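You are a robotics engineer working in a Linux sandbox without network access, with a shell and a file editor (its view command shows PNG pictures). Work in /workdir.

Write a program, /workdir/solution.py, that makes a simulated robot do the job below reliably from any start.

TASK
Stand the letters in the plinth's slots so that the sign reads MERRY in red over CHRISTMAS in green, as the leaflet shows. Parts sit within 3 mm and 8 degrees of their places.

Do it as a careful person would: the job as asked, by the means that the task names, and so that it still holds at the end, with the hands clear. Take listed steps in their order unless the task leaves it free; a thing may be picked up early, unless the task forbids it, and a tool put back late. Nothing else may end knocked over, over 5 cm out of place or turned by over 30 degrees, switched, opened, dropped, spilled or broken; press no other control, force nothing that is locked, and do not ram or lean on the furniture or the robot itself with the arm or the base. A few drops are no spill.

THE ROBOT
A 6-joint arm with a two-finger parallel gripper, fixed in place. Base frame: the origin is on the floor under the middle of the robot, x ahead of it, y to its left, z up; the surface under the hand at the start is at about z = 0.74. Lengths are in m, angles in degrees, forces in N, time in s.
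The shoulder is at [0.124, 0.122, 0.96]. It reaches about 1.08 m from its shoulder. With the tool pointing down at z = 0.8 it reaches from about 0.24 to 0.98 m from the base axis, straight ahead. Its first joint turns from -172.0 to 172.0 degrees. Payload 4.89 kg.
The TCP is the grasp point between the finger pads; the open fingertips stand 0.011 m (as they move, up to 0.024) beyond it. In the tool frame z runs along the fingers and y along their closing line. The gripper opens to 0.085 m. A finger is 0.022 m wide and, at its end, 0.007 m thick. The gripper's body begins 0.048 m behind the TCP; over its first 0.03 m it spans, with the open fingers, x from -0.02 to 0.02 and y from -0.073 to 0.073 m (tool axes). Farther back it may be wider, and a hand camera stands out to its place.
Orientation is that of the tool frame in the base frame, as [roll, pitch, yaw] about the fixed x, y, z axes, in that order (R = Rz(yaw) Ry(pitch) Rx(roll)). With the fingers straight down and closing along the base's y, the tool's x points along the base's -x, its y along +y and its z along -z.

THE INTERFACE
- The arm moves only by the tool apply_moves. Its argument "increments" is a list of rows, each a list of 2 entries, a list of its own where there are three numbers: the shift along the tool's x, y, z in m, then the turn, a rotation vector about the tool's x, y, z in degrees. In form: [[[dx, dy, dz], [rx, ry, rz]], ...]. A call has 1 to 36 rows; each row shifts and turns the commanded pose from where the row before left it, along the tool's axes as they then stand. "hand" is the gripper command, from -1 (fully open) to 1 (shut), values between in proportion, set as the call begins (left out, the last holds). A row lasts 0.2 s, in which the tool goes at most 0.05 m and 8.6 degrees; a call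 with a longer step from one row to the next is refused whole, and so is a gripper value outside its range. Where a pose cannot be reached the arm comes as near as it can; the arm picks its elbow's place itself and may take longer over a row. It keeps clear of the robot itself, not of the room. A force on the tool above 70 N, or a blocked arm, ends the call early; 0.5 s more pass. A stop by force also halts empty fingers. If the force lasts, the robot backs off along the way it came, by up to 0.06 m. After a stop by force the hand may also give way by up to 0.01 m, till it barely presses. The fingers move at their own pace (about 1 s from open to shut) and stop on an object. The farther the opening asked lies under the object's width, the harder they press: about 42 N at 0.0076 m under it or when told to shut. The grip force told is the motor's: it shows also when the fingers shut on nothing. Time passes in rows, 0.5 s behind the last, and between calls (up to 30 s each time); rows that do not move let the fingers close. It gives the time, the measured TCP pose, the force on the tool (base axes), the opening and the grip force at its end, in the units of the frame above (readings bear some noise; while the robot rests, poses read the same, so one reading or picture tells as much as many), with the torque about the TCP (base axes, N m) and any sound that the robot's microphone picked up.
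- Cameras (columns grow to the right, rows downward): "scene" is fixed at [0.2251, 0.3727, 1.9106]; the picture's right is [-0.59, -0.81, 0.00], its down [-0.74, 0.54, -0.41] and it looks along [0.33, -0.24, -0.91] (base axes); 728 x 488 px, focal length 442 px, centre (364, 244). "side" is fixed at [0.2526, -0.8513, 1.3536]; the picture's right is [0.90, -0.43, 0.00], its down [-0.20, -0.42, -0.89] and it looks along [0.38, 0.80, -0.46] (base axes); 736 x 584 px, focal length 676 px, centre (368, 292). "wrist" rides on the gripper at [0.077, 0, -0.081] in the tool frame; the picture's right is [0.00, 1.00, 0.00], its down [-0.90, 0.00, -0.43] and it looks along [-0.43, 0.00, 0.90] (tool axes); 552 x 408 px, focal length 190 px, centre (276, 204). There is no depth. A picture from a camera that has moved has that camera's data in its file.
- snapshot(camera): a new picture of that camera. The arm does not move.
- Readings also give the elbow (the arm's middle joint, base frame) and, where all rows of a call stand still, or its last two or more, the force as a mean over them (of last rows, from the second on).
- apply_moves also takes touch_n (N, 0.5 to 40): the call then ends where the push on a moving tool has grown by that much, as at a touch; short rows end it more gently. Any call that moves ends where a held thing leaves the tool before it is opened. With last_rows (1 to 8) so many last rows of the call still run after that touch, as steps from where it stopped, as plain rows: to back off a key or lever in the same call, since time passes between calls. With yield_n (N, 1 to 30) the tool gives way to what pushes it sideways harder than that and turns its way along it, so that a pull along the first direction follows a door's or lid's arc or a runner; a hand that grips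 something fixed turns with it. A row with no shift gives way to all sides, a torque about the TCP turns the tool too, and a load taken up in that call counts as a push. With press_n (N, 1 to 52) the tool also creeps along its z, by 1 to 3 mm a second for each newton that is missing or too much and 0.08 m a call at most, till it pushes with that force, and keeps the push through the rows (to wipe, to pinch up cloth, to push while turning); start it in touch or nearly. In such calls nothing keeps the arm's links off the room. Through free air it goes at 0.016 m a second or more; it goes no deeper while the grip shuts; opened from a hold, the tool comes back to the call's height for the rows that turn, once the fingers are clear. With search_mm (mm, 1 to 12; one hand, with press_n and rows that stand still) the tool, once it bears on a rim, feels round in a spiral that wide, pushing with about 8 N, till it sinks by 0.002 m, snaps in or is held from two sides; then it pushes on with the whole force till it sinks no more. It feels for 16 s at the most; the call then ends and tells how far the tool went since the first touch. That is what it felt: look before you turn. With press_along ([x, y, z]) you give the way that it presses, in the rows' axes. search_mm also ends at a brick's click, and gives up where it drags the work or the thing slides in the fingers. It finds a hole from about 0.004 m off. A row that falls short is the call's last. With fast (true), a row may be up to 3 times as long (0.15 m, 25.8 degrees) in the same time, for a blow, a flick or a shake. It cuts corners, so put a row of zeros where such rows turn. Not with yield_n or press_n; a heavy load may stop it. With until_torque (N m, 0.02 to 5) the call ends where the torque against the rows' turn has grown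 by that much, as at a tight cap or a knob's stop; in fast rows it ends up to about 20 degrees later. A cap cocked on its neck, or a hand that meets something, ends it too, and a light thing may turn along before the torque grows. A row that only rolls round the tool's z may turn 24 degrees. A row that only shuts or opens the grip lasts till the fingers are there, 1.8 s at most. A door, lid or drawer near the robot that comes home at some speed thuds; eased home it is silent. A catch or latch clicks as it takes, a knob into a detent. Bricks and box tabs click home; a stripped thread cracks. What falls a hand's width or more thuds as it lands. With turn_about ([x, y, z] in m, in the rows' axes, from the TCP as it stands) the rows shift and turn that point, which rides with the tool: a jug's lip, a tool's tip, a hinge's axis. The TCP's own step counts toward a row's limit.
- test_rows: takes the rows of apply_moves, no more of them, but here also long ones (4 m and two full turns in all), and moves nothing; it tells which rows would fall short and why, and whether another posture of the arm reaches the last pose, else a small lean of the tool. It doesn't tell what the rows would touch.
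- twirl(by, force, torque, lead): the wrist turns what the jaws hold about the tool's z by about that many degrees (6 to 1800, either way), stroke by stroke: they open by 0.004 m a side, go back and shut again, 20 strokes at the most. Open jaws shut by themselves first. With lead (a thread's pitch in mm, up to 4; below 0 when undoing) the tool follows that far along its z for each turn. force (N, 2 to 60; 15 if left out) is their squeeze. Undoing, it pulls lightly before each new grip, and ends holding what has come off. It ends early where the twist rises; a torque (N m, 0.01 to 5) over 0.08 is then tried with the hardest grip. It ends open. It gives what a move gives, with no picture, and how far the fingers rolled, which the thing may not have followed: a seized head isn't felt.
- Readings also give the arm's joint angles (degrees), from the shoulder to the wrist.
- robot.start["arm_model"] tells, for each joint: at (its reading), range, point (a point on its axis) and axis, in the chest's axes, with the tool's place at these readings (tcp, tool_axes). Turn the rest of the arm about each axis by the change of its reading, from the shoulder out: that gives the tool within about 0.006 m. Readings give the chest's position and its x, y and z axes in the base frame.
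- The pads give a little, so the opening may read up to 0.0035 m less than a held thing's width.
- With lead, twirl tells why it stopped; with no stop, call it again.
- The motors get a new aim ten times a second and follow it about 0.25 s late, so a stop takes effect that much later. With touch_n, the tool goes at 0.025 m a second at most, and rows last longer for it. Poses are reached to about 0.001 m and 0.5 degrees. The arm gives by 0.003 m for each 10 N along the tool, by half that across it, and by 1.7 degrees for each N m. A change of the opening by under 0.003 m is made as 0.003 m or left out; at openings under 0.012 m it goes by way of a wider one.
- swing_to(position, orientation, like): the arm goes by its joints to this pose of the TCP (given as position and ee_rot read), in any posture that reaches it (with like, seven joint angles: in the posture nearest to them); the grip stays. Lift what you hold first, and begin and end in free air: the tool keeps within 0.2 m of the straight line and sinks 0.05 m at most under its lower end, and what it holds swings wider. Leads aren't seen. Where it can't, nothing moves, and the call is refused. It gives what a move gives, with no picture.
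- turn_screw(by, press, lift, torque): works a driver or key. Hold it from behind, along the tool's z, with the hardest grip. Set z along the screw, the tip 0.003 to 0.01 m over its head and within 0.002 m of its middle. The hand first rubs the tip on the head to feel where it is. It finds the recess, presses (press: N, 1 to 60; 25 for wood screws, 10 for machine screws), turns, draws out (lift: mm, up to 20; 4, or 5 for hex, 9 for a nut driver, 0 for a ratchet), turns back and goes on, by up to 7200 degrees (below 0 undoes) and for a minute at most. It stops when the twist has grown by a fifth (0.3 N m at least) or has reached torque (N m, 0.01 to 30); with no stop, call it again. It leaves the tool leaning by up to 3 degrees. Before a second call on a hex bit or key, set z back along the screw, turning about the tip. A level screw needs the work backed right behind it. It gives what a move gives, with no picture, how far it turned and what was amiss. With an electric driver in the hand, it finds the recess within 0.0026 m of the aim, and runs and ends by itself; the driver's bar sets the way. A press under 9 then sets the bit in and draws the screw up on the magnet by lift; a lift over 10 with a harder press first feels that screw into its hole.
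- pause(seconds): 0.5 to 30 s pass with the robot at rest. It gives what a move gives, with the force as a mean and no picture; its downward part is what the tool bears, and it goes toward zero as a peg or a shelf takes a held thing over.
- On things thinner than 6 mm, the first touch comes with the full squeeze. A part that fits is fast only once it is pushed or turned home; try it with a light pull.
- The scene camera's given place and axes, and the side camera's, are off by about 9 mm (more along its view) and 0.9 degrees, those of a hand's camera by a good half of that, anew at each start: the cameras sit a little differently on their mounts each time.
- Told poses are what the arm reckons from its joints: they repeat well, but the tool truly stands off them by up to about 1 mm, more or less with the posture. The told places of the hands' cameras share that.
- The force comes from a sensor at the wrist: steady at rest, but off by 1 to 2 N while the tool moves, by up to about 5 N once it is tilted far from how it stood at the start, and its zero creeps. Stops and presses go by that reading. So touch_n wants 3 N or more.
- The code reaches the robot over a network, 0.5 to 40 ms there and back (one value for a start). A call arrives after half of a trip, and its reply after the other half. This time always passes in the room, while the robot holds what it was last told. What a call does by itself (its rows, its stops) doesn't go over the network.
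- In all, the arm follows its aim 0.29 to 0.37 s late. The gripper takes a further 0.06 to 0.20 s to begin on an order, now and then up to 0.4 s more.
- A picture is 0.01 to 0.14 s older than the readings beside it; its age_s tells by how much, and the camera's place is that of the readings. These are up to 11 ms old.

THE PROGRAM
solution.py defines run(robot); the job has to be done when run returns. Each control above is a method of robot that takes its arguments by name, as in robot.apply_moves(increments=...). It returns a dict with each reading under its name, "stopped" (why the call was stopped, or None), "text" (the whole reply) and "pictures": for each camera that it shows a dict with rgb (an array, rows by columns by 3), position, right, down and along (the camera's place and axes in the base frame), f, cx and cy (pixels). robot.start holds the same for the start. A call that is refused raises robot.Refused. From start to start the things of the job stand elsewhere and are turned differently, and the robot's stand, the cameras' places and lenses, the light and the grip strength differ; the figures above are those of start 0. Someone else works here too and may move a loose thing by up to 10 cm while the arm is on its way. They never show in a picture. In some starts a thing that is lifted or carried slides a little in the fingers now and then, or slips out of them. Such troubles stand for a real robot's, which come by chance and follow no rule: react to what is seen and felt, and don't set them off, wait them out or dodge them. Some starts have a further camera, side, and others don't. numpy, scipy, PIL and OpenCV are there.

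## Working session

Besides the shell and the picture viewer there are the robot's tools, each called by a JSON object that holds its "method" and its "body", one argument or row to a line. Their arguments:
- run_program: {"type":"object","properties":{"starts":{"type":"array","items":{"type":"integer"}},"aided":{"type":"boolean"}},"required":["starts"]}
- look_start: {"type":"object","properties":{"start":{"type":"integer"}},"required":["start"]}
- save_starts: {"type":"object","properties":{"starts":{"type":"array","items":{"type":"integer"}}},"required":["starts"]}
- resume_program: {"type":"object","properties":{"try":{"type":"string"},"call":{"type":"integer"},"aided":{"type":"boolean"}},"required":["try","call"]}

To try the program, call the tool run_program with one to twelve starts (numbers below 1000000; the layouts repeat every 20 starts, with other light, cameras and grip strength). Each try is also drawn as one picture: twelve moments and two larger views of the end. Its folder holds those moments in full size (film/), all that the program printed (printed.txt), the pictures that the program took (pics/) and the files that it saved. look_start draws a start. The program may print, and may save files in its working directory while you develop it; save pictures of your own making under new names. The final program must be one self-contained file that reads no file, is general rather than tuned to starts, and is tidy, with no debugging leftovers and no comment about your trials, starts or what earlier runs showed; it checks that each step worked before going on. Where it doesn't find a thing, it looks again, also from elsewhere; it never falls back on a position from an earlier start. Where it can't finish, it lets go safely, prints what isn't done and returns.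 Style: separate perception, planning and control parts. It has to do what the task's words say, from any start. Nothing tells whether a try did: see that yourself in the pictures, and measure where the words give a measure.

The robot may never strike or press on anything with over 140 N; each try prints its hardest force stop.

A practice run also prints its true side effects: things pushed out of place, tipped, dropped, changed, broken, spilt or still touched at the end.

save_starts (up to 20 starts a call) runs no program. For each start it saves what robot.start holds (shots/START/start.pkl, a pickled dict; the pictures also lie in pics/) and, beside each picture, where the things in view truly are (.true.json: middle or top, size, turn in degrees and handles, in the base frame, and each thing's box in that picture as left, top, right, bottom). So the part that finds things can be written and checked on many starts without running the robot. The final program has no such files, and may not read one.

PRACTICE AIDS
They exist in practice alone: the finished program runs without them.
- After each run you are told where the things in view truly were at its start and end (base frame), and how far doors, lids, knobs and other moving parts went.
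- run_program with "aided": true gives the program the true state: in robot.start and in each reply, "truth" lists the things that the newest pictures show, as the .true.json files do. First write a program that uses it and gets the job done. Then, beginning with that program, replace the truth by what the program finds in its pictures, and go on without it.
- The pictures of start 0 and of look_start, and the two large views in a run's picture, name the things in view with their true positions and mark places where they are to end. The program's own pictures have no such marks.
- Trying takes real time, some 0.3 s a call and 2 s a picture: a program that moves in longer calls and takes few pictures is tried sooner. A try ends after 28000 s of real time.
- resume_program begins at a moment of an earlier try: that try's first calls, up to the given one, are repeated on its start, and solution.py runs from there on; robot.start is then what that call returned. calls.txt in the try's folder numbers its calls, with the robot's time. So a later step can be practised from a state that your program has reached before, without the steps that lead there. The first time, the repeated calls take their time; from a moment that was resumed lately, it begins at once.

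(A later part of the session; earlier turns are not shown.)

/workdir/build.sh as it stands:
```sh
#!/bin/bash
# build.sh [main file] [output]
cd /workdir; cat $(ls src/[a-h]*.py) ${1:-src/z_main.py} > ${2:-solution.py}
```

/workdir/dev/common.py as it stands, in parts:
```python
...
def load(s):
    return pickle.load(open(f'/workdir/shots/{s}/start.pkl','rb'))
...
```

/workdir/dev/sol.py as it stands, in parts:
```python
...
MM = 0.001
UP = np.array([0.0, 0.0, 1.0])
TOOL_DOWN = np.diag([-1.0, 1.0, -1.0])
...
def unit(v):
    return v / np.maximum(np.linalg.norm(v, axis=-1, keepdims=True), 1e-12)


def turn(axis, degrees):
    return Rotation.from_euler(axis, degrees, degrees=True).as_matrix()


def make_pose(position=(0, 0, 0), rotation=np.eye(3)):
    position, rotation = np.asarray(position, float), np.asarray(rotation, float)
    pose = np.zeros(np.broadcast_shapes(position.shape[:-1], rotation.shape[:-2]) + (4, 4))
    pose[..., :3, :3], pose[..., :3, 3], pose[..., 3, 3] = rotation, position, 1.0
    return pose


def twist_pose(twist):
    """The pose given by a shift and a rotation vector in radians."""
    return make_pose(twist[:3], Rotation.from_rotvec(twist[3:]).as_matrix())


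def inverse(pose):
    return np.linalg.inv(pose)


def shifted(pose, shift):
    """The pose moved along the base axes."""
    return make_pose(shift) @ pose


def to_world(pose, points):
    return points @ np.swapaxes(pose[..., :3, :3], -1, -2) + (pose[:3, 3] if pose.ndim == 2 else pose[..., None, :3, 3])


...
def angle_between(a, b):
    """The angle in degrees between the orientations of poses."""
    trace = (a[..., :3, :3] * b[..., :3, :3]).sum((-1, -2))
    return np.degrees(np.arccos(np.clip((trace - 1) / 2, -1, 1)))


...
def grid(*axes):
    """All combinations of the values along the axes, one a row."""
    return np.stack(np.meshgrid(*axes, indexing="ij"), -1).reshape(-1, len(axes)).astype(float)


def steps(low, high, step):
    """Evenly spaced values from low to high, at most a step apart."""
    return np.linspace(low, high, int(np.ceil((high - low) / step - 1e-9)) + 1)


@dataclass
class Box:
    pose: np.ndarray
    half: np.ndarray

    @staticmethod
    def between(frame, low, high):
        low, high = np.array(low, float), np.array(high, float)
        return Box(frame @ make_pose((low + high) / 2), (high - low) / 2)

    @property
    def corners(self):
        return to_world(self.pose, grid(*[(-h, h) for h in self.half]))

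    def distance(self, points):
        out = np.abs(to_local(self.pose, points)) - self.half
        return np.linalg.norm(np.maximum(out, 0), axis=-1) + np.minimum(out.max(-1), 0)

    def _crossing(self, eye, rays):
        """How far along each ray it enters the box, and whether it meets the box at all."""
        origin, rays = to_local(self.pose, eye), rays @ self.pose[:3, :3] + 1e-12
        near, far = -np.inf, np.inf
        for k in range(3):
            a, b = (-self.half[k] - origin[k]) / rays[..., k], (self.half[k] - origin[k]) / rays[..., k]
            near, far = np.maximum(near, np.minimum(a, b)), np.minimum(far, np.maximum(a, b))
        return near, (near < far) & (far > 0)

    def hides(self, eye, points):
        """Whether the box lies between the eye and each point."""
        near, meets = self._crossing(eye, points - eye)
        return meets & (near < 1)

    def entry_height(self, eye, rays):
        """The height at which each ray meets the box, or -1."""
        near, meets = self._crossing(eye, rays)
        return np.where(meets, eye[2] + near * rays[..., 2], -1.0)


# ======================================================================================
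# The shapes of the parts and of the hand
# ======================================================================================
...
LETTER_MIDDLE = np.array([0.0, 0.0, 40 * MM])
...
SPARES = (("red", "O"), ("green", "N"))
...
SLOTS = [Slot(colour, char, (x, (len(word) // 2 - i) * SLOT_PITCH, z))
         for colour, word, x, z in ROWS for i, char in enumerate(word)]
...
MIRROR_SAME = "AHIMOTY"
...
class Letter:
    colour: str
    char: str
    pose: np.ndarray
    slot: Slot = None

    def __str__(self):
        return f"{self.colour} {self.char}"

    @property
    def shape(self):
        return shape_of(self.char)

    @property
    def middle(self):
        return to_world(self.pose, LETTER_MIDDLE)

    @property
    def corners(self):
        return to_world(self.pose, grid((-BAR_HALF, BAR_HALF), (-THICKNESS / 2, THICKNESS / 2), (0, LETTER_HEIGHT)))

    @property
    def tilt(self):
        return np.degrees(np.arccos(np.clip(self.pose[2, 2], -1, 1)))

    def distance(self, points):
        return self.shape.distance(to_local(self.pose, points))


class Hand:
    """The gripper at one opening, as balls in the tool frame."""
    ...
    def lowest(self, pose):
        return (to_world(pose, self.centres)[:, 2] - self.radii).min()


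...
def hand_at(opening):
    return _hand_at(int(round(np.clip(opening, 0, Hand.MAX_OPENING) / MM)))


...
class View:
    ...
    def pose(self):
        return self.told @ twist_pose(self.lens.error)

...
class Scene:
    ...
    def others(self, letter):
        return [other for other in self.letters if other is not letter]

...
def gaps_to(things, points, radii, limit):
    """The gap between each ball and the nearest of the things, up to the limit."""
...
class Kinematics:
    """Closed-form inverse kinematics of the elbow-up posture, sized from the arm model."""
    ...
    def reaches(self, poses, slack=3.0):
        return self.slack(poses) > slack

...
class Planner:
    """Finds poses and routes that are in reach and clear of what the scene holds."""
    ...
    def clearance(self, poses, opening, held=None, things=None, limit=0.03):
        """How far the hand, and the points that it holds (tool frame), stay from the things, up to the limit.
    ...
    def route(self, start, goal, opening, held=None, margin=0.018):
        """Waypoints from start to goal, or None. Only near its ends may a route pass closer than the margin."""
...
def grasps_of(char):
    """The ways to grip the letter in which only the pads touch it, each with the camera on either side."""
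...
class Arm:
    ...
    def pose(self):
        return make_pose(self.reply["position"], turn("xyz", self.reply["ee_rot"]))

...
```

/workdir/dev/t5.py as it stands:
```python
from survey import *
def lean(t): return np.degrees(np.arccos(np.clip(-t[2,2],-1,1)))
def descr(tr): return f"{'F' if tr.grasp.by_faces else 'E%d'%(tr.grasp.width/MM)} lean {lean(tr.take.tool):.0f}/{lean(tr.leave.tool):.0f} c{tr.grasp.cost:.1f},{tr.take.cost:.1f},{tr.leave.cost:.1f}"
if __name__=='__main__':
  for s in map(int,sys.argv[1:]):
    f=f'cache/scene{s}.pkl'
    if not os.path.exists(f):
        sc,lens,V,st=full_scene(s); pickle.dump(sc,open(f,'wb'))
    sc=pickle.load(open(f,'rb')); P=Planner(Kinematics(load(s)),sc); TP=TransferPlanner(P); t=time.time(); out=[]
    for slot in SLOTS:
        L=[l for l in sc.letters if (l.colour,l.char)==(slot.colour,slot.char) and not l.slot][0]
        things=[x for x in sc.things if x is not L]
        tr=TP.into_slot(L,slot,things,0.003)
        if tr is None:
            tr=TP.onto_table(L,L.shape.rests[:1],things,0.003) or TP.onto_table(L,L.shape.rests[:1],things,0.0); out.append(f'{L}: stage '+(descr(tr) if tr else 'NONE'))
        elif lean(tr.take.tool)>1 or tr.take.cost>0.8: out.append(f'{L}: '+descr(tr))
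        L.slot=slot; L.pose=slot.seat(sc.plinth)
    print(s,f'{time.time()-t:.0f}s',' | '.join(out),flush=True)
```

```bash
cd /workdir && python - <<'EOF'
p='src/f_grasp.py'; s=open(p).read()
s=s[:s.index("@dataclass\nclass Access:")]+'''@dataclass
class Access:
    """How the open hand gets to a grasp, or away from it."""
    tool: np.ndarray
    outside: np.ndarray
    opening: float
    cost: float


@dataclass
class Transfer:
    letter: Letter
    grasp: Grasp
    take: Access
    leave: Access
    slot: Slot = None

    @property
    def goal(self):
        """The pose in which the letter is to be left."""
        return self.leave.tool @ inverse(self.grasp.pose)


LIFT = 0.03


class TransferPlanner:
    """Chooses how to grip a letter and where to put it, so that the hand keeps a margin from the given things."""

    def __init__(self, planner, things, margin):
        self.planner, self.scene, self.kinematics = planner, planner.scene, planner.kinematics
        self.things, self.margin = things, margin

    def _clearance(self, tools, opening):
        return self.planner.clearance(tools, opening, things=self.things)

    def _strain(self, tools):
        """A cost for tool poses that lean or are near the joints' limits; infinite if they can't be held."""
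        slack = np.minimum(self.kinematics.slack(tools), self.kinematics.slack(shifted(tools, LIFT * UP)))
        lean = np.degrees(np.arccos(np.clip(-tools[:, 2, 2], -1, 1)))
        return np.where((slack > 2) & (lean < 76), (lean / 45) ** 2 + lean / 45 + np.maximum(1 - slack / 15, 0), np.inf)

    def access(self, letter, tool, width):
        """The best way for the hand into or out of a grasp on a letter at rest, or None."""
        underside = max(to_world(letter.pose, letter.shape.skin)[:, 2].min(), self.scene.table)
        gripping = self._clearance(tool, width)
        if gripping < self.margin or hand_at(width).lowest(tool) < underside + 1.2 * MM:
            return None
        best = None
        for spare, extra in ((0.018, 0.0), (0.011, 0.2), (0.028, 0.3), (0.007, 0.5)):
            opening = min(width + spare, Hand.MAX_OPENING)
            for back in (unit(UP - tool[:3, 2]), -tool[:3, 2], UP):
                if best is not None and best.cost < extra + 0.2:
                    return best
                way = shifted(tool, steps(0, 0.132, 0.006)[:, None] * back)
                own = self.planner.clearance(way, opening, things=[letter])
                out = (own > 0.01) & (hand_at(opening).lowest(way) > self.scene.table + 0.085)
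                way = way[:out.argmax() + 1 if out.any() else None]
                if own.min() > min(0.3 * spare, 4 * MM) and self.kinematics.reaches(way, 2.0).all():
                    gap = min(self._clearance(way, opening).min(), gripping)
                    cost = extra + 3 * max(1 - gap / 0.012, 0) ** 2
                    if gap >= self.margin and (best is None or cost < best.cost):
                        best = Access(tool, way[-1], opening, cost)
        return best

    def _rises_freely(self, pose, shape, grasp):
        """Whether the gripped letter can go straight up from this pose, or come straight down to it."""
        way = shifted(pose, steps(0, LIFT, 0.006)[:, None] * UP)
        letters = [thing for thing in self.things if isinstance(thing, Letter)]
        gaps = gaps_to(letters, to_world(way, shape.skin), 0.0, 0.01).min(1)
        return (gaps.min() >= min(max(gaps[0], 0) - MM, self.margin)
                and self._clearance(way @ grasp.pose, grasp.width).min() >= self.margin)

    def _best(self, letter, gripped, goals, grasps, slot=None):
        """The cheapest transfer to one of the goals (pose, cost) of a letter that has this pose once gripped."""
        poses, widths = np.array([grasp.pose for grasp in grasps]), np.array([grasp.width for grasp in grasps])
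        costs = np.array([grasp.cost for grasp in grasps]) + self._strain(gripped @ poses)
        for width in np.unique(widths):
            same = np.flatnonzero((widths == width) & np.isfinite(costs))
            costs[same[self._clearance(gripped @ poses[same], width) < self.margin]] = np.inf
        usable = np.flatnonzero(np.isfinite(costs))
        if not len(usable) or not goals:
            return None
        # The camera sees most when it is on the side where the row is still empty.
        totals = np.array([costs[usable] + self._strain(goal @ poses[usable]) + cost
                           + 0.4 * (slot is not None) * ((goal @ poses[usable])[:, 1, 0] > 0) for goal, cost in goals])
        takes, best, least, tries = {}, None, np.inf, 0
        for j, i in zip(*np.unravel_index(np.argsort(totals, axis=None), totals.shape)):
            grasp, goal = grasps[usable[i]], goals[j][0]
            if totals[j, i] >= least - 0.15 or tries > 400:
                break
            if i not in takes:
                takes[i] = (self._rises_freely(gripped, letter.shape, grasp)
                            and self.access(letter, gripped @ grasp.pose, grasp.width))
            if takes[i] and totals[j, i] + takes[i].cost < least - 0.15:
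                tries += 1
                leave = self._rises_freely(goal, letter.shape, grasp) and self.access(
                    replace(letter, pose=goal), goal @ grasp.pose, grasp.width)
                if leave and totals[j, i] + takes[i].cost + 0.5 * leave.cost < least:
                    best = Transfer(letter, grasp, takes[i], leave, slot)
                    least = totals[j, i] + takes[i].cost + 0.5 * leave.cost
        return best

    def into_slot(self, letter, slot):
        seat = slot.seat(self.scene.plinth)
        letters = [thing for thing in self.things if isinstance(thing, Letter)]
        if gaps_to(letters, to_world(seat, letter.shape.skin), 0.0, 0.01).min() < 2 * MM:
            return None
        goals = [(seat, 0.0)] + [(seat @ make_pose(rotation=turn("z", 180)), 0.0)] * (letter.char in MIRROR_SAME)
        grasps = [grasp for grasp in grasps_of(letter.char) if grasp.by_faces and grasp.cost < 1.6]
        return self._best(letter, letter.pose, goals, grasps, slot)

    def free_spots(self, count=3):
        """Places on the bare table, within easy reach, that have most room around them."""
        spots = grid(steps(0.34, 0.62, 0.02), steps(-0.45, 0.7, 0.02), [self.scene.table])
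        spots = spots[self.scene.clutter.room(spots) > 0.06]
        room = gaps_to(self.things, spots + 0.02 * UP, 0.0, 0.12)
        reach = np.linalg.norm((spots - self.kinematics.base)[:, :2], axis=1)
        worth = room - 0.3 * np.maximum(np.abs(reach - 0.47) - 0.08, 0) - 0.01 * np.abs(spots[:, 1] - self.scene.plinth[1, 3])
        chosen = []
        while len(chosen) < count and (room > 0.06).any():
            chosen.append(spots[np.where(room > 0.06, worth, -1).argmax()])
            room = room * (np.linalg.norm(spots - chosen[-1], axis=1) > 0.1)
        return chosen

    def table_goals(self, letter, rests):
        """Poses (with their costs) on free spots. A letter that lies is easiest to take with its top toward the robot."""
        goals = []
        for (k, spot), rest, yaw in itertools.product(enumerate(self.free_spots()), rests, range(0, 360, 30)):
            rotation = turn("z", yaw) @ rest
            place = spot - rotation @ LETTER_MIDDLE * [1, 1, 0] - (letter.shape.skin @ rotation[2]).min() * UP
            goal = make_pose(place, rotation)
            outward = rotation[:, 2] @ unit((spot - self.kinematics.base) * [1, 1, 0])
            goals.append((goal, 0.3 * k + outward + 1 - rotation[2, 2] + 0.1 * angle_between(letter.pose, goal) / 90))
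        return goals

    def stand_up(self, letter):
        return self._best(letter, letter.pose, self.table_goals(letter, letter.shape.rests[:1]), grasps_of(letter.char))

    def lay_down(self, letter):
        rests = [rest for rest in letter.shape.rests[1:] if rest[2, 2] > -0.5]
        return self._best(letter, letter.pose, self.table_goals(letter, rests), grasps_of(letter.char))

    def coax_out(self, letter):
        """A transfer in which the pads meet the faces askew, and turn the loose letter as they close."""
        if abs(letter.pose[2, 1]) > 0.3 or letter.corners[:, 2].min() > self.scene.table + 3 * MM:
            return None
        grasps = [grasp for grasp in grasps_of(letter.char) if grasp.by_faces]
        goals = self.table_goals(letter, [rest for rest in letter.shape.rests if rest[2, 2] > -0.5 and not rest[2, 1] ** 2 > 0.5])
        pivot, along = letter.middle + 0.01 * UP, unit(np.cross(letter.pose[:3, 1], UP))
        for twist, tilt in sorted(grid((-24, -12, 0, 12, 24), (-14, -7, 0, 7, 14)), key=lambda a: np.hypot(a[0], 2 * a[1]))[1:]:
            skew = twist_pose(np.r_[0, 0, 0, np.radians(twist * UP + tilt * along)])
            transfer = self._best(letter, make_pose(pivot) @ skew @ make_pose(-pivot) @ letter.pose, goals, grasps)
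            if transfer:
                return transfer
        return None

    def set_down(self, letter, grasp, slot):
        """A new end for a transfer whose letter has moved in the fingers."""
        goals = [(slot.seat(self.scene.plinth), -9.0)] if slot else []
        goals += self.table_goals(letter, letter.shape.rests)
        costs = self._strain(np.array([goal for goal, _ in goals]) @ grasp.pose) + [cost for _, cost in goals]
        for k in np.argsort(costs)[:np.isfinite(costs).sum()]:
            goal = goals[k][0]
            leave = self._rises_freely(goal, letter.shape, grasp) and self.access(
                replace(letter, pose=goal), goal @ grasp.pose, grasp.width)
            if leave:
                return Transfer(letter, grasp, None, leave, slot if k == 0 else None)
        return None


class Strategy:
    """Decides which letter to move next, and where to."""

    MARGINS = (3 * MM, 0.5 * MM)

    def __init__(self, planner):
        self.planner, self.scene = planner, planner.scene

    def without(self, letters, margin=MARGINS[0]):
        """A planner for the scene as it would be without these letters or other things."""
        things = [thing for thing in self.scene.things if all(thing is not letter for letter in letters)]
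        return TransferPlanner(self.planner, things, margin)

    def candidates(self, slot):
        """The loose letters that belong in the slot."""
        return [letter for letter in self.scene.letters
                if letter.slot is None and (letter.colour, letter.char) == (slot.colour, slot.char)]

    def choose(self, slot):
        """Of the letters that belong in the slot, the one that is easiest to put there."""
        def trouble(letter):
            transfer = self.without([letter]).into_slot(letter, slot)
            return letter.failures + (transfer.take.cost if transfer else 4)

        letters = self.candidates(slot)
        return min(letters, key=trouble) if len(letters) > 1 else next(iter(letters), None)

    def _step(self, letter, slot, absent, margin):
        """The transfer that brings the letter nearest to its slot, or just out of the way if there is no slot."""
        planner = self.without([letter, *absent], margin)
        direct = slot and planner.into_slot(letter, slot)
        if direct or (letter.staged and letter.tilt < 5):
            return direct or None
        return planner.stand_up(letter) or (None if letter.staged and 60 < letter.tilt < 125 else planner.lay_down(letter))

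    def next_transfer(self, letter, slot, spared=()):
        """A transfer of the letter or, if others are in the way, of one of them; None if there is no way."""
        for margin in self.MARGINS:
            transfer = self._step(letter, slot, [], margin)
            if transfer:
                return transfer
            places = [letter.middle] + ([slot.seat(self.scene.plinth)[:3, 3]] if slot else [])
            apart = {other: np.linalg.norm(other.middle - places, axis=1).min() for other in self.scene.others(letter)
                     if other.slot is None and (other.colour, other.char) not in SPARES and other not in spared}
            near = sorted((other for other in apart if apart[other] < 0.17), key=apart.get)
            if near and len(spared) < 2 and self._step(letter, slot, near, margin):
                for count in range(1, len(near) + 1):
                    if self._step(letter, slot, near[:count], margin):
                        transfer = self.next_transfer(near[count - 1], None, (*spared, letter))
                        break
            transfer = transfer or self.without([letter], margin).coax_out(letter)
            if transfer:
                return transfer
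        return (self._step(letter, slot, [], -3 * MM) or self.without([letter], -3 * MM).coax_out(letter)
                or self._step(letter, slot, [self.scene.clutter], 0.0))

    def would_be_shut_in(self):
        """The loose letters that are much harder to take once the letters before them stand in the plinth."""
        placed, gone, found = [], [], []
        for slot in self.scene.empty_slots:
            letter = next((letter for letter in self.candidates(slot) if letter not in gone), None)
            if letter is None:
                continue
            gone.append(letter)
            if not letter.staged and gaps_to(placed, letter.middle, 0.0, 0.2) < 0.17:
                free, crowded = self.without(gone), self.without(gone)
                crowded.things = crowded.things + placed
                now, later = (planner.stand_up(letter) or planner.lay_down(letter) for planner in (free, crowded))
                if now and (later is None or later.take.cost + later.grasp.cost > now.take.cost + now.grasp.cost + 1.2):
                    found.append(letter)
            placed.append(replace(letter, pose=slot.seat(self.scene.plinth)))
        return found
'''
open(p,'w').write(s)
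p='src/b_parts.py'; s=open(p).read()
s=s.replace("        return (to_world(pose, self.centres)[:, 2] - self.radii).min()","        return (to_world(pose, self.centres)[..., 2] - self.radii).min(-1)")
s=s.replace('''    slot: Slot = None

    def __str__''','''    slot: Slot = None  # that it is home in
    views: tuple = ()  # that show it in this pose
    staged: bool = False  # whether it has been put on a free spot
    failures: int = 0

    def __str__''')
open(p,'w').write(s)
p='src/f_grasp.py'; s=open(p).read(); s=s.replace("near = sorted","near = sorted"); open(p,'w').write(s)
EOF
./build.sh /dev/null dev/sol.py; cd dev; cat > t8.py <<'EOF'
from t5 import *
def dry(sc,kin,verbose=True):
    P=Planner(kin,sc); St=Strategy(P); out=[]; pose=make_pose((0.55,0.1,0.95),TOOL_DOWN); ok=True
    def do(tr):
        nonlocal pose,ok
        L=tr.letter; note=''
        if P.route(pose,tr.take.outside,tr.take.opening) is None: note+=' NOROUTE1'
        sc.letters.remove(L); held=to_world(inverse(tr.grasp.pose),L.shape.skin)
        if P.route(shifted(tr.take.tool,LIFT*UP),shifted(tr.leave.tool,LIFT*UP),tr.grasp.width,held) is None: note+=' NOROUTE2'
        sc.letters.append(L); L.pose=tr.goal; L.slot=tr.slot; L.staged=True; pose=tr.leave.outside
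        ok&=not note
        if not tr.slot or note or tr.take.cost>1.5 or tr.leave.cost>1.7: out.append(f"{L}: {'slot' if tr.slot else 'table t%.0f'%L.tilt} {descr(tr)}{note}")
    for L in St.would_be_shut_in():
        out.append(f'early {L}'); tr=St.next_transfer(L,None)
        if tr: do(tr)
    for slot in SLOTS:
        for k in range(6):
            L=St.choose(slot); tr=St.next_transfer(L,slot)
            if tr is None: out.append(f'{L} NONE'); ok=False; break
            do(tr)
            if tr.slot: break
        else: out.append('LOOP'); ok=False
    return ok,out
if __name__=='__main__':
  for s in map(int,sys.argv[1:]):
    sc=pickle.load(open(f'cache/scene{s}.pkl','rb')); t=time.time()
    for l in sc.letters: l.staged=False; l.failures=0
    ok,out=dry(sc,Kinematics(load(s))); print(s,ok,f'{time.time()-t:.0f}s',' | '.join(out),flush=True)
EOF
export OMP_NUM_THREADS=1 OPENBLAS_NUM_THREADS=1; (timeout 550 python t8.py 0 1 2 3 4 5 6 7 8 9 > o1.txt 2>&1 &  timeout 550 python t8.py 10 11 12 13 14 15 16 17 18 19 > o2.txt 2>&1; wait); cat o1.txt o2.txt
```

```text
0 True 11s green I: table t0 E8 lean 45/45 c1.4,0.0,0.0 | green I: slot F lean 0/0 c0.3,0.0,1.8 | green M: table t0 E38 lean 22/60 c1.0,0.0,0.0
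1 True 10s green H: table t0 E32 lean 25/60 c1.0,0.0,0.0 | green I: slot F lean 0/0 c0.3,0.0,1.8
2 True 8s 
3 True 13s green I: slot F lean 0/0 c0.3,0.0,1.8 | green A: table t0 E40 lean 15/15 c1.3,0.0,0.0
4 True 9s red R: table t0 F lean 33/60 c2.2,1.1,0.0
5 True 8s green I: slot F lean 0/0 c0.3,0.0,1.8 | green S: table t0 F lean 30/30 c2.3,1.3,0.0
6 True 11s green R: table t0 F lean 19/75 c0.3,0.0,0.0 | green I: slot F lean 0/0 c0.3,0.0,1.8
7 True 13s green I: slot F lean 0/0 c0.3,0.0,1.8
8 True 9s green I: slot F lean 0/0 c0.3,0.0,1.8
9 True 11s green I: slot F lean 0/0 c0.3,0.0,1.8
10 True 12s green I: slot F lean 0/0 c0.3,0.0,1.8 | green S: slot F lean 15/15 c0.6,1.9,0.0
11 True 8s green I: slot F lean 0/0 c0.3,0.0,1.8
12 True 11s green I: table t90 E73 lean 0/0 c2.0,1.5,0.0 | green I: table t0 E8 lean 15/75 c1.3,0.0,0.0 | green I: slot F lean 0/0 c0.3,0.0,1.8
13 True 10s red E: table t96 F lean 5/6 c0.7,1.7,0.0 | red E: table t0 F lean 36/60 c0.5,0.0,0.0 | green I: slot F lean 0/0 c0.3,0.0,1.8 | green S: table t0 F lean 17/15 c1.4,1.1,0.0
14 True 11s green I: slot F lean 0/0 c0.3,0.0,1.8
15 False 10s green R: slot F lean 0/0 c0.2,0.0,0.3 NOROUTE2 | green I: slot F lean 0/0 c0.3,0.0,1.8
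16 True 8s red R: table t0 E40 lean 45/45 c1.5,0.0,0.0
17 True 11s green R: table t0 E31 lean 15/15 c1.0,0.0,0.0 | green I: slot F lean 0/0 c0.3,0.0,1.8 | green S: slot F lean 30/30 c0.1,0.0,1.8
18 False 10s green H: table t0 E32 lean 30/30 c1.0,0.8,0.0 | green I: slot F lean 0/0 c0.3,0.0,1.8 | green A: table t90 E73 lean 0/0 c2.0,0.0,0.0 | green A NONE
19 True 8s red E: table t0 F lean 35/60 c2.2,0.9,0.2 | green I: slot F lean 0/0 c0.3,0.0,1.8 | green T: table t0 E40 lean 15/15 c1.5,0.0,0.0 | green A: table t107 F lean 1/2 c0.1,0.0,0.0
```

```bash
cd /workdir; ls -la . src dev; wc -l src/*.py; cat build.sh; cat src/a_head.py src/b_parts.py
```

```text
.:
total 88
drwxr-xr-x  9 agent agent  4096 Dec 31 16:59 .
drwxr-xr-x 22 root  root   4096 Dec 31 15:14 ..
-rwxr-xr-x  1 agent agent   121 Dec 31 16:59 build.sh
drwxr-xr-x  3 agent agent  4096 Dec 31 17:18 dev
drwxr-xr-x  2 agent agent  4096 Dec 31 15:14 pics
drwxr-xr-x 26 agent agent  4096 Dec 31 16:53 runs
drwxr-xr-x 22 agent agent  4096 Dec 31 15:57 shots
-rw-r--r--  1 agent agent 46373 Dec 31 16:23 solution.py
drwxr-xr-x  2 agent agent  4096 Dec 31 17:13 src
drwxr-xr-x  3 agent agent  4096 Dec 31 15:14 start0
drwxr-xr-x  2 agent agent  4096 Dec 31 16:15 viz

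dev:
total 220
drwxr-xr-x 3 agent agent  4096 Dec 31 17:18 .
drwxr-xr-x 9 agent agent  4096 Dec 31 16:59 ..
-rw-r--r-- 1 agent agent   561 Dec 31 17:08 bias.py
drwxr-xr-x 2 agent agent  4096 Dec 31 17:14 cache
-rw-r--r-- 1 agent agent   272 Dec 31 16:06 cal0.npy
-rw-r--r-- 1 agent agent  3457 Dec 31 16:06 cal0.py
-rw-r--r-- 1 agent agent   272 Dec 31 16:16 cal14.npy
-rw-r--r-- 1 agent agent  3445 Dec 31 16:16 cal14.py
-rw-r--r-- 1 agent agent   890 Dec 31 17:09 clut.py
-rw-r--r-- 1 agent agent   789 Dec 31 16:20 col0.py
-rw-r--r-- 1 agent agent   767 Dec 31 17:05 colstat.py
-rw-r--r-- 1 agent agent   535 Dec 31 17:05 colstat2.py
-rw-r--r-- 1 agent agent  1263 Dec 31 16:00 common.py
-rw-r--r-- 1 agent agent  1652 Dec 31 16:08 gather.py
-rw-r--r-- 1 agent agent  1323 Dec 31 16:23 gather_main.py
-rw-r--r-- 1 agent agent   831 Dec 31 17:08 glyph.py
-rw-r--r-- 1 agent agent   536 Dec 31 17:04 glyph2.py
-rw-r--r-- 1 agent agent   831 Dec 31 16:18 grip0.py
-rw-r--r-- 1 agent agent   736 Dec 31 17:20 o1.txt
-rw-r--r-- 1 agent agent  1161 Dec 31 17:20 o2.txt
-rw-r--r-- 1 agent agent  1323 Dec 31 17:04 patchview.py
-rw-r--r-- 1 agent agent  1133 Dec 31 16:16 rect.py
-rw-r--r-- 1 agent agent  1624 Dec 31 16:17 rect0.py
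-rw-r--r-- 1 agent agent 89874 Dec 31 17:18 sol.py
-rw-r--r-- 1 agent agent  2376 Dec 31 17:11 survey.py
-rw-r--r-- 1 agent agent  1726 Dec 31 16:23 t1.py
-rw-r--r-- 1 agent agent   622 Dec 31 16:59 t2.py
-rw-r--r-- 1 agent agent  1190 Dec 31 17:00 t3.py
-rw-r--r-- 1 agent agent   582 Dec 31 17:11 t4.py
-rw-r--r-- 1 agent agent  1191 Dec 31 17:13 t5.py
-rw-r--r-- 1 agent agent  1827 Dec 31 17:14 t6.py
-rw-r--r-- 1 agent agent   784 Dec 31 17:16 t7.py
-rw-r--r-- 1 agent agent  1476 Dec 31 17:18 t8.py
-rw-r--r-- 1 agent agent   930 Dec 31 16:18 t_kin.py

src:
total 112
drwxr-xr-x 2 agent agent  4096 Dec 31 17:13 .
drwxr-xr-x 9 agent agent  4096 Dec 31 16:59 ..
-rw-r--r-- 1 agent agent  4343 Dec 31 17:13 a_head.py
-rw-r--r-- 1 agent agent 11524 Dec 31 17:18 b_parts.py
-rw-r--r-- 1 agent agent 14297 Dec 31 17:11 c_view.py
-rw-r--r-- 1 agent agent 15961 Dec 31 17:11 d1_letters.py
-rw-r--r-- 1 agent agent  9410 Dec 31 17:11 d2_scene.py
-rw-r--r-- 1 agent agent 13532 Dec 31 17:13 e_plan.py
-rw-r--r-- 1 agent agent 17793 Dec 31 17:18 f_grasp.py
-rw-r--r-- 1 agent agent  3014 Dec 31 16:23 g_arm.py
  131 src/a_head.py
  262 src/b_parts.py
  298 src/c_view.py
  304 src/d1_letters.py
  181 src/d2_scene.py
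  239 src/e_plan.py
  331 src/f_grasp.py
   73 src/g_arm.py
 1819 total
#!/bin/bash
# build.sh [main file] [output]
cd /workdir; cat $(ls src/[a-h]*.py) ${1:-src/z_main.py} > ${2:-solution.py}
"""Stands the letters of a MERRY CHRISTMAS sign in the slots of its plinth.

The hand camera surveys the table and is calibrated on the plinth's slots. Each letter is found by
fitting its shape to the pictures, taken by its faces and pushed home, in the leaflet's order.
A letter that lies down or is awkward to reach is first stood up on a free spot.
"""

import itertools
from collections import Counter
from dataclasses import dataclass, replace
from functools import cached_property, lru_cache

import cv2
import numpy as np
from scipy import ndimage
from scipy.optimize import least_squares, linear_sum_assignment
from scipy.spatial import ConvexHull
from scipy.spatial.transform import Rotation

# ======================================================================================
# Geometry
# ======================================================================================

MM = 0.001
UP = np.array([0.0, 0.0, 1.0])
TOOL_DOWN = np.diag([-1.0, 1.0, -1.0])


def dot(a, b):
    return (a * b).sum(-1)


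def unit(v):
    return v / np.maximum(np.linalg.norm(v, axis=-1, keepdims=True), 1e-12)


def turn(axis, degrees):
    return Rotation.from_euler(axis, degrees, degrees=True).as_matrix()


def make_pose(position=(0, 0, 0), rotation=np.eye(3)):
    position, rotation = np.asarray(position, float), np.asarray(rotation, float)
    pose = np.zeros(np.broadcast_shapes(position.shape[:-1], rotation.shape[:-2]) + (4, 4))
    pose[..., :3, :3], pose[..., :3, 3], pose[..., 3, 3] = rotation, position, 1.0
    return pose


def twist_pose(twist):
    """The pose given by a shift and a rotation vector in radians."""
    return make_pose(twist[:3], Rotation.from_rotvec(twist[3:]).as_matrix())


def inverse(pose):
    return np.linalg.inv(pose)


def shifted(pose, shift):
    """The pose moved along the base axes."""
    return make_pose(shift) @ pose


def to_world(pose, points):
    return points @ np.swapaxes(pose[..., :3, :3], -1, -2) + (pose[:3, 3] if pose.ndim == 2 else pose[..., None, :3, 3])


def to_local(pose, points):
    return (points - pose[:3, 3]) @ pose[:3, :3]


def angle_between(a, b):
    """The angle in degrees between the orientations of poses."""
    trace = (a[..., :3, :3] * b[..., :3, :3]).sum((-1, -2))
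    return np.degrees(np.arccos(np.clip((trace - 1) / 2, -1, 1)))


def distance_between(a, b):
    return np.linalg.norm(a[..., :3, 3] - b[..., :3, 3], axis=-1)


def heading(pose):
    return np.degrees(np.arctan2(pose[1, 0], pose[0, 0]))


def grid(*axes):
    """All combinations of the values along the axes, one a row."""
    return np.stack(np.meshgrid(*axes, indexing="ij"), -1).reshape(-1, len(axes)).astype(float)


def steps(low, high, step):
    """Evenly spaced values from low to high, at most a step apart."""
    return np.linspace(low, high, int(np.ceil((high - low) / step - 1e-9)) + 1)


@dataclass
class Box:
    pose: np.ndarray
    half: np.ndarray

    @staticmethod
    def between(frame, low, high):
        low, high = np.array(low, float), np.array(high, float)
        return Box(frame @ make_pose((low + high) / 2), (high - low) / 2)

    @property
    def corners(self):
        return to_world(self.pose, grid(*[(-h, h) for h in self.half]))

    def distance(self, points):
        out = np.abs(to_local(self.pose, points)) - self.half
        return np.linalg.norm(np.maximum(out, 0), axis=-1) + np.minimum(out.max(-1), 0)

    def _crossing(self, eye, rays):
        """How far along each ray it enters the box, and whether it meets the box at all."""
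        origin, rays = to_local(self.pose, eye), rays @ self.pose[:3, :3] + 1e-12
        near, far = -np.inf, np.inf
        for k in range(3):
            a, b = (-self.half[k] - origin[k]) / rays[..., k], (self.half[k] - origin[k]) / rays[..., k]
            near, far = np.maximum(near, np.minimum(a, b)), np.minimum(far, np.maximum(a, b))
        return near, (near < far) & (far > 0)

    def hides(self, eye, points):
        """Whether the box lies between the eye and each point."""
        near, meets = self._crossing(eye, points - eye)
        return meets & (near < 1)

    def entry_height(self, eye, rays):
        """The height at which each ray meets the box, or -1."""
        near, meets = self._crossing(eye, rays)
        return np.where(meets, eye[2] + near * rays[..., 2], -1.0)


# ======================================================================================
# The shapes of the parts and of the hand
# ======================================================================================

# A letter's frame: x along the reading direction, y from its front to its back, z up from the tenon's end.
LETTER_HEIGHT = 73 * MM
THICKNESS = 12 * MM
TENON = 14 * MM
BAR_TOP = 19 * MM
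BAR_HALF = 20 * MM
TENON_HALF = 11 * MM
STROKE = 8 * MM
LETTER_MIDDLE = np.array([0.0, 0.0, 40 * MM])

# The sign's rows, each with its place in the plinth's frame: x to the back, z up from the table.
ROWS = (("red", "MERRY", 40 * MM, 82 * MM), ("green", "CHRISTMAS", -36 * MM, 26 * MM))
SPARES = (("red", "O"), ("green", "N"))
SLOT_PITCH = 46 * MM
SLOT_HALF = np.array([6.3 * MM, 11.2 * MM])
PLINTH_BLOCKS = (((-0.062, -0.215, 0.0), (0.062, 0.215, 0.026)), ((0.018, -0.123, 0.0), (0.062, 0.123, 0.082)))
HOLDER_HEIGHT = 20 * MM

# The leaflet's frame lies in the middle of its lower edge, with x to the back.
LEAFLET_HALF = 0.21
LEAFLET_HEIGHT = 0.265
LEAFLET_RUN = 0.15
LEAFLET_DEPTH = 0.193
TABLE_GUESS = 0.74


@dataclass(frozen=True)
class Slot:
    colour: str
    char: str
    middle: tuple

    def seat(self, plinth):
        """The pose of a letter that is home in this slot."""
        return plinth @ make_pose(np.array(self.middle) - TENON * UP, turn("z", -90))


SLOTS = [Slot(colour, char, (x, (len(word) // 2 - i) * SLOT_PITCH, z))
         for colour, word, x, z in ROWS for i, char in enumerate(word)]
INVENTORY = [(slot.colour, slot.char) for slot in SLOTS] + list(SPARES)


def plinth_boxes(plinth):
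    return [Box.between(plinth, low, high) for low, high in PLINTH_BLOCKS]


def leaflet_boxes(leaflet):
    lean = np.degrees(np.arctan2(LEAFLET_RUN, LEAFLET_HEIGHT))
    board = leaflet @ make_pose(rotation=turn("y", lean))
    return [Box.between(board, (0, -LEAFLET_HALF, 0), (0.004, LEAFLET_HALF, np.hypot(LEAFLET_RUN, LEAFLET_HEIGHT))),
            Box.between(leaflet, (0, -LEAFLET_HALF, 0), (LEAFLET_DEPTH, LEAFLET_HALF, 0.003))]


def arc(x, z, rx, rz, first, last):
    angles = np.radians(np.linspace(first, last, int(abs(last - first) / 10) + 2))
    return list(zip(x + rx * np.cos(angles), z + rz * np.sin(angles)))


# The centre lines of the strokes, in mm.
STROKES = {
    "A": [[(-16.1, 17.4), (0.3, 72.5)], [(16.1, 17.4), (-0.3, 72.5)], [(-10, 35), (10, 35)]],
    "C": [arc(1.3, 46, 14.5, 23, 36, 324)],
    "E": [[(-10.8, 19), (-10.8, 73)], [(-11, 69), (16, 69)], [(-11, 46), (10.5, 46)], [(-11, 23), (16, 23)]],
    "H": [[(-12.3, 19), (-12.3, 73)], [(12.3, 19), (12.3, 73)], [(-12, 46), (12, 46)]],
    "I": [[(0, 19), (0, 73)]],
    "M": [[(-15, 19), (-15, 73)], [(15, 19), (15, 73)], [(-15, 71.5), (0.9, 33.2)], [(15, 71.5), (-0.9, 33.2)]],
    "N": [[(-12.3, 19), (-12.3, 73)], [(12.3, 19), (12.3, 73)], [(-12, 71), (12, 21)]],
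    "O": [arc(0, 46, 14, 23, 0, 370)],
    "R": [[(-11.5, 19), (-11.5, 73)], [(-11.5, 69)] + arc(0, 57, 12, 12, 90, -90) + [(-11.5, 45)],
          [(1.5, 44.5), (13.7, 19)]],
    "S": [arc(0.3, 57.5, 12.2, 11.5, 15, 270) + arc(0, 34.5, 12.2, 11.5, 90, -160)[1:]],
    "T": [[(0, 19), (0, 70)], [(-17.5, 69), (17.5, 69)]],
    "Y": [[(0, 19), (0, 46)], [(0, 44.5), (-15.5, 72.5)], [(0, 44.5), (15.5, 72.5)]],
}
MIRROR_SAME = "AHIMOTY"


BASE_OUTLINE = np.array([(-TENON_HALF, 0), (TENON_HALF, 0), (TENON_HALF, TENON), (BAR_HALF, TENON), (BAR_HALF, BAR_TOP),
                         (-BAR_HALF, BAR_TOP), (-BAR_HALF, TENON), (-TENON_HALF, TENON)])


def on_layers(flat, layers=(-THICKNESS / 2, THICKNESS / 2)):
    """Points (x, z) of a letter's plane, repeated at each of these y."""
    return np.vstack([np.insert(flat, 1, y, axis=1) for y in layers])


def along_outlines(outlines, step):
    """Evenly spaced points on closed outlines, with the direction at each."""
    points, along = [], []
    for outline in outlines:
        closed = np.vstack([outline, outline[:1]])
        run = np.r_[0, np.cumsum(np.linalg.norm(np.diff(closed, axis=0), axis=1))]
        at = np.arange(step / 2, run[-1], step)
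        points.append(np.stack([np.interp(at, run, closed[:, k]) for k in (0, 1)], 1))
        along.append(unit(np.diff(closed, axis=0))[np.searchsorted(run, at) - 1])
    return np.vstack(points), np.vstack(along)


def prism_edges(outlines):
    """Points and directions along every edge of a prism that can show as its contour."""
    flat, along = along_outlines(outlines, 2.5 * MM)
    across = on_layers(np.vstack(outlines), (-3.5 * MM, 0.0, 3.5 * MM))
    return (np.vstack([on_layers(flat), across]),
            np.vstack([on_layers(along, (0.0, 0.0)), np.tile([0.0, 1.0, 0.0], (len(across), 1))]))


class Shape:
    """The outline of a letter, as distance fields and as points on its edges."""

    CELL = 0.25 * MM
    ORIGIN = np.array([-32 * MM, -12 * MM])
    SIZE = (388, 257)

    def __init__(self, char):
        paint = self._draw(STROKES[char])
        wood = cv2.fillPoly(np.zeros_like(paint), [np.round(self._cells(BASE_OUTLINE)).astype(np.int32)], 1)
        self.paint_field, self.solid_field = self._field(paint), self._field(paint | wood)
        found, _ = cv2.findContours(paint, cv2.RETR_LIST, cv2.CHAIN_APPROX_NONE)
        self.outlines = [cv2.approxPolyDP(c, 1.1, True)[:, 0] * self.CELL + self.ORIGIN for c in found if len(c) > 40]
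        self.paint_edges, self.wood_edges = prism_edges(self.outlines), prism_edges([BASE_OUTLINE])
        flat = grid(steps(-20 * MM, 20 * MM, 3 * MM), steps(BAR_TOP + MM, LETTER_HEIGHT - MM, 3 * MM))
        self.core = on_layers(flat[self.flat_distance(flat, self.paint_field) < 0], (-3 * MM, 3 * MM))

    def _cells(self, points):
        return (points - self.ORIGIN) / self.CELL

    def _draw(self, strokes):
        mask = np.zeros(self.SIZE, np.uint8)
        for stroke in strokes:
            line = np.array(stroke, float) * MM
            along = unit(np.diff(line, axis=0))
            side = unit(np.vstack([along[:1], along]) + np.vstack([along, along[-1:]]))[:, ::-1] * [1, -1]
            left, right = line + side * (STROKE - self.CELL) / 2, line - side * (STROKE - self.CELL) / 2
            for i in range(len(line) - 1):
                quad = self._cells(np.array([left[i], left[i + 1], right[i + 1], right[i]]))
                cv2.fillPoly(mask, [np.round(quad * 16).astype(np.int32)], 1, shift=4)
        height = np.arange(self.SIZE[0]) * self.CELL + self.ORIGIN[1]
        mask[(height < BAR_TOP - 1e-6) | (height > LETTER_HEIGHT + 1e-6)] = 0
        return mask

    def _field(self, mask):
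        return (ndimage.distance_transform_edt(mask == 0) - ndimage.distance_transform_edt(mask)) * self.CELL

    def flat_distance(self, points, field):
        """The distance of points (x, z) in the letter's plane from the outline; below zero inside."""
        cells = self._cells(points)
        inside = np.clip(np.round(cells), 0, [self.SIZE[1] - 1, self.SIZE[0] - 1]).astype(int)
        beyond = np.abs(cells - inside).max(-1)
        return field[inside[..., 1], inside[..., 0]] + beyond * (beyond > 0.5) * self.CELL

    def distance(self, points):
        flat = self.flat_distance(points[..., ::2], self.solid_field)
        off = np.abs(points[..., 1]) - THICKNESS / 2
        return np.hypot(np.maximum(flat, 0), np.maximum(off, 0)) + np.minimum(np.maximum(flat, off), 0)

    @cached_property
    def skin(self):
        """Points that cover the whole letter, for tests of contact."""
        flat = np.vstack([BASE_OUTLINE, *self.outlines, along_outlines(self.outlines + [BASE_OUTLINE], 7 * MM)[0]])
        return on_layers(flat[np.unique(np.round(flat / (4 * MM)), axis=0, return_index=True)[1]])

    @cached_property
    def rests(self):
        """The orientations, but for a turn about the vertical, in which it stands, lies flat or lies on an edge."""
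        flat = np.vstack([BASE_OUTLINE, *self.outlines])
        hull = ConvexHull(flat)
        rolls = [np.degrees(np.arctan2(normal[0], -normal[1])) for normal, (a, b) in zip(hull.equations, hull.simplices)
                 if np.linalg.norm(flat[a] - flat[b]) > 24 * MM]
        return [np.eye(3), turn("x", 90), turn("x", -90)] + [turn("y", roll) for roll in rolls]


@lru_cache(None)
def shape_of(char):
    return Shape(char)


@dataclass(eq=False)
class Letter:
    colour: str
    char: str
    pose: np.ndarray
    slot: Slot = None  # that it is home in
    views: tuple = ()  # that show it in this pose
    staged: bool = False  # whether it has been put on a free spot
    failures: int = 0

    def __str__(self):
        return f"{self.colour} {self.char}"

    @property
    def shape(self):
        return shape_of(self.char)

    @property
    def middle(self):
        return to_world(self.pose, LETTER_MIDDLE)

    @property
    def corners(self):
        return to_world(self.pose, grid((-BAR_HALF, BAR_HALF), (-THICKNESS / 2, THICKNESS / 2), (0, LETTER_HEIGHT)))

    @property
    def tilt(self):
        return np.degrees(np.arccos(np.clip(self.pose[2, 2], -1, 1)))

    def distance(self, points):
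        return self.shape.distance(to_local(self.pose, points))


class Hand:
    """The gripper at one opening, as balls in the tool frame."""

    PAD_HALF = 11 * MM
    PAD_LENGTH = 37.5 * MM
    MAX_OPENING = 85 * MM

    def __init__(self, opening):
        h = opening / MM / 2
        swing = np.arcsin((h - 5.6) / 57.5)
        knuckle = -78.1 + 57.5 * np.cos(swing)
        tip = knuckle + 44.9
        crank = np.radians(33.5) - swing
        crank = (30.6 + 31.7 * np.cos(crank), -84 + 31.7 * np.sin(crank))
        outer = (h + 25, tip - 48.4)
        # Bars from one point (y, z) to another, with their radius and half their extent along x, in mm.
        bars = [((h + 3.5, tip - 3.5), (h + 3.5, tip - 35), 3.5, 11), ((h + 1, tip - 1), (h + 6, tip - 1), 1, 11),
                ((h + 10, tip - 9.5), (h + 10, tip - 38), 3.5, 8), ((h + 7.6, knuckle), outer, 6.5, 14),
                ((13.2, -78), (h + 7.6, knuckle), 6.5, 19.5), (outer, crank, 6.5, 16.5), ((30.6, -84), crank, 8, 8),
                ((0, -62), (27, -80), 14, 15)]
        balls = [(0, 0, z, 40) for z in (-125, -160, -200)] + [(81, 0, -98, 22), (55, 0, -115, 14), (-41, 0, -100, 25)]
        self.prisms = []
        for (a, b, radius, half), side in itertools.product(bars, (-1, 1)):
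            pitch = max(1.7 * radius, 5.0)
            line = np.linspace(a, b, int(np.ceil(np.linalg.norm(np.subtract(a, b)) / pitch)) + 1)
            across = steps(radius - half, half - radius, pitch if radius > 1 else 2 * half)
            balls += [(x, side * y, z, radius) for y, z in line for x in across]
            ring = radius * np.exp(2j * np.pi * np.arange(8) / 8) * 1.2
            self.prisms.append(np.array([(x, side * (y + r.real), z + r.imag)
                                         for y, z in (a, b) for r in ring for x in (-half, half)]) * MM)
        self.prisms.append(grid((-20, 20), (-25, 25), (-48, -85)) * MM)
        balls = np.array(balls, float) * MM
        self.centres, self.radii = balls[:, :3], balls[:, 3]
        self.is_pad = (np.abs(balls[:, 1]) - self.radii < opening / 2 + 0.1 * MM) & (balls[:, 2] > (tip - 38) * MM)
        self.tip = tip * MM

    def lowest(self, pose):
        return (to_world(pose, self.centres)[..., 2] - self.radii).min(-1)


@lru_cache(None)
def _hand_at(millimetres):
    return Hand(millimetres * MM)


def hand_at(opening):
    return _hand_at(int(round(np.clip(opening, 0, Hand.MAX_OPENING) / MM)))
```

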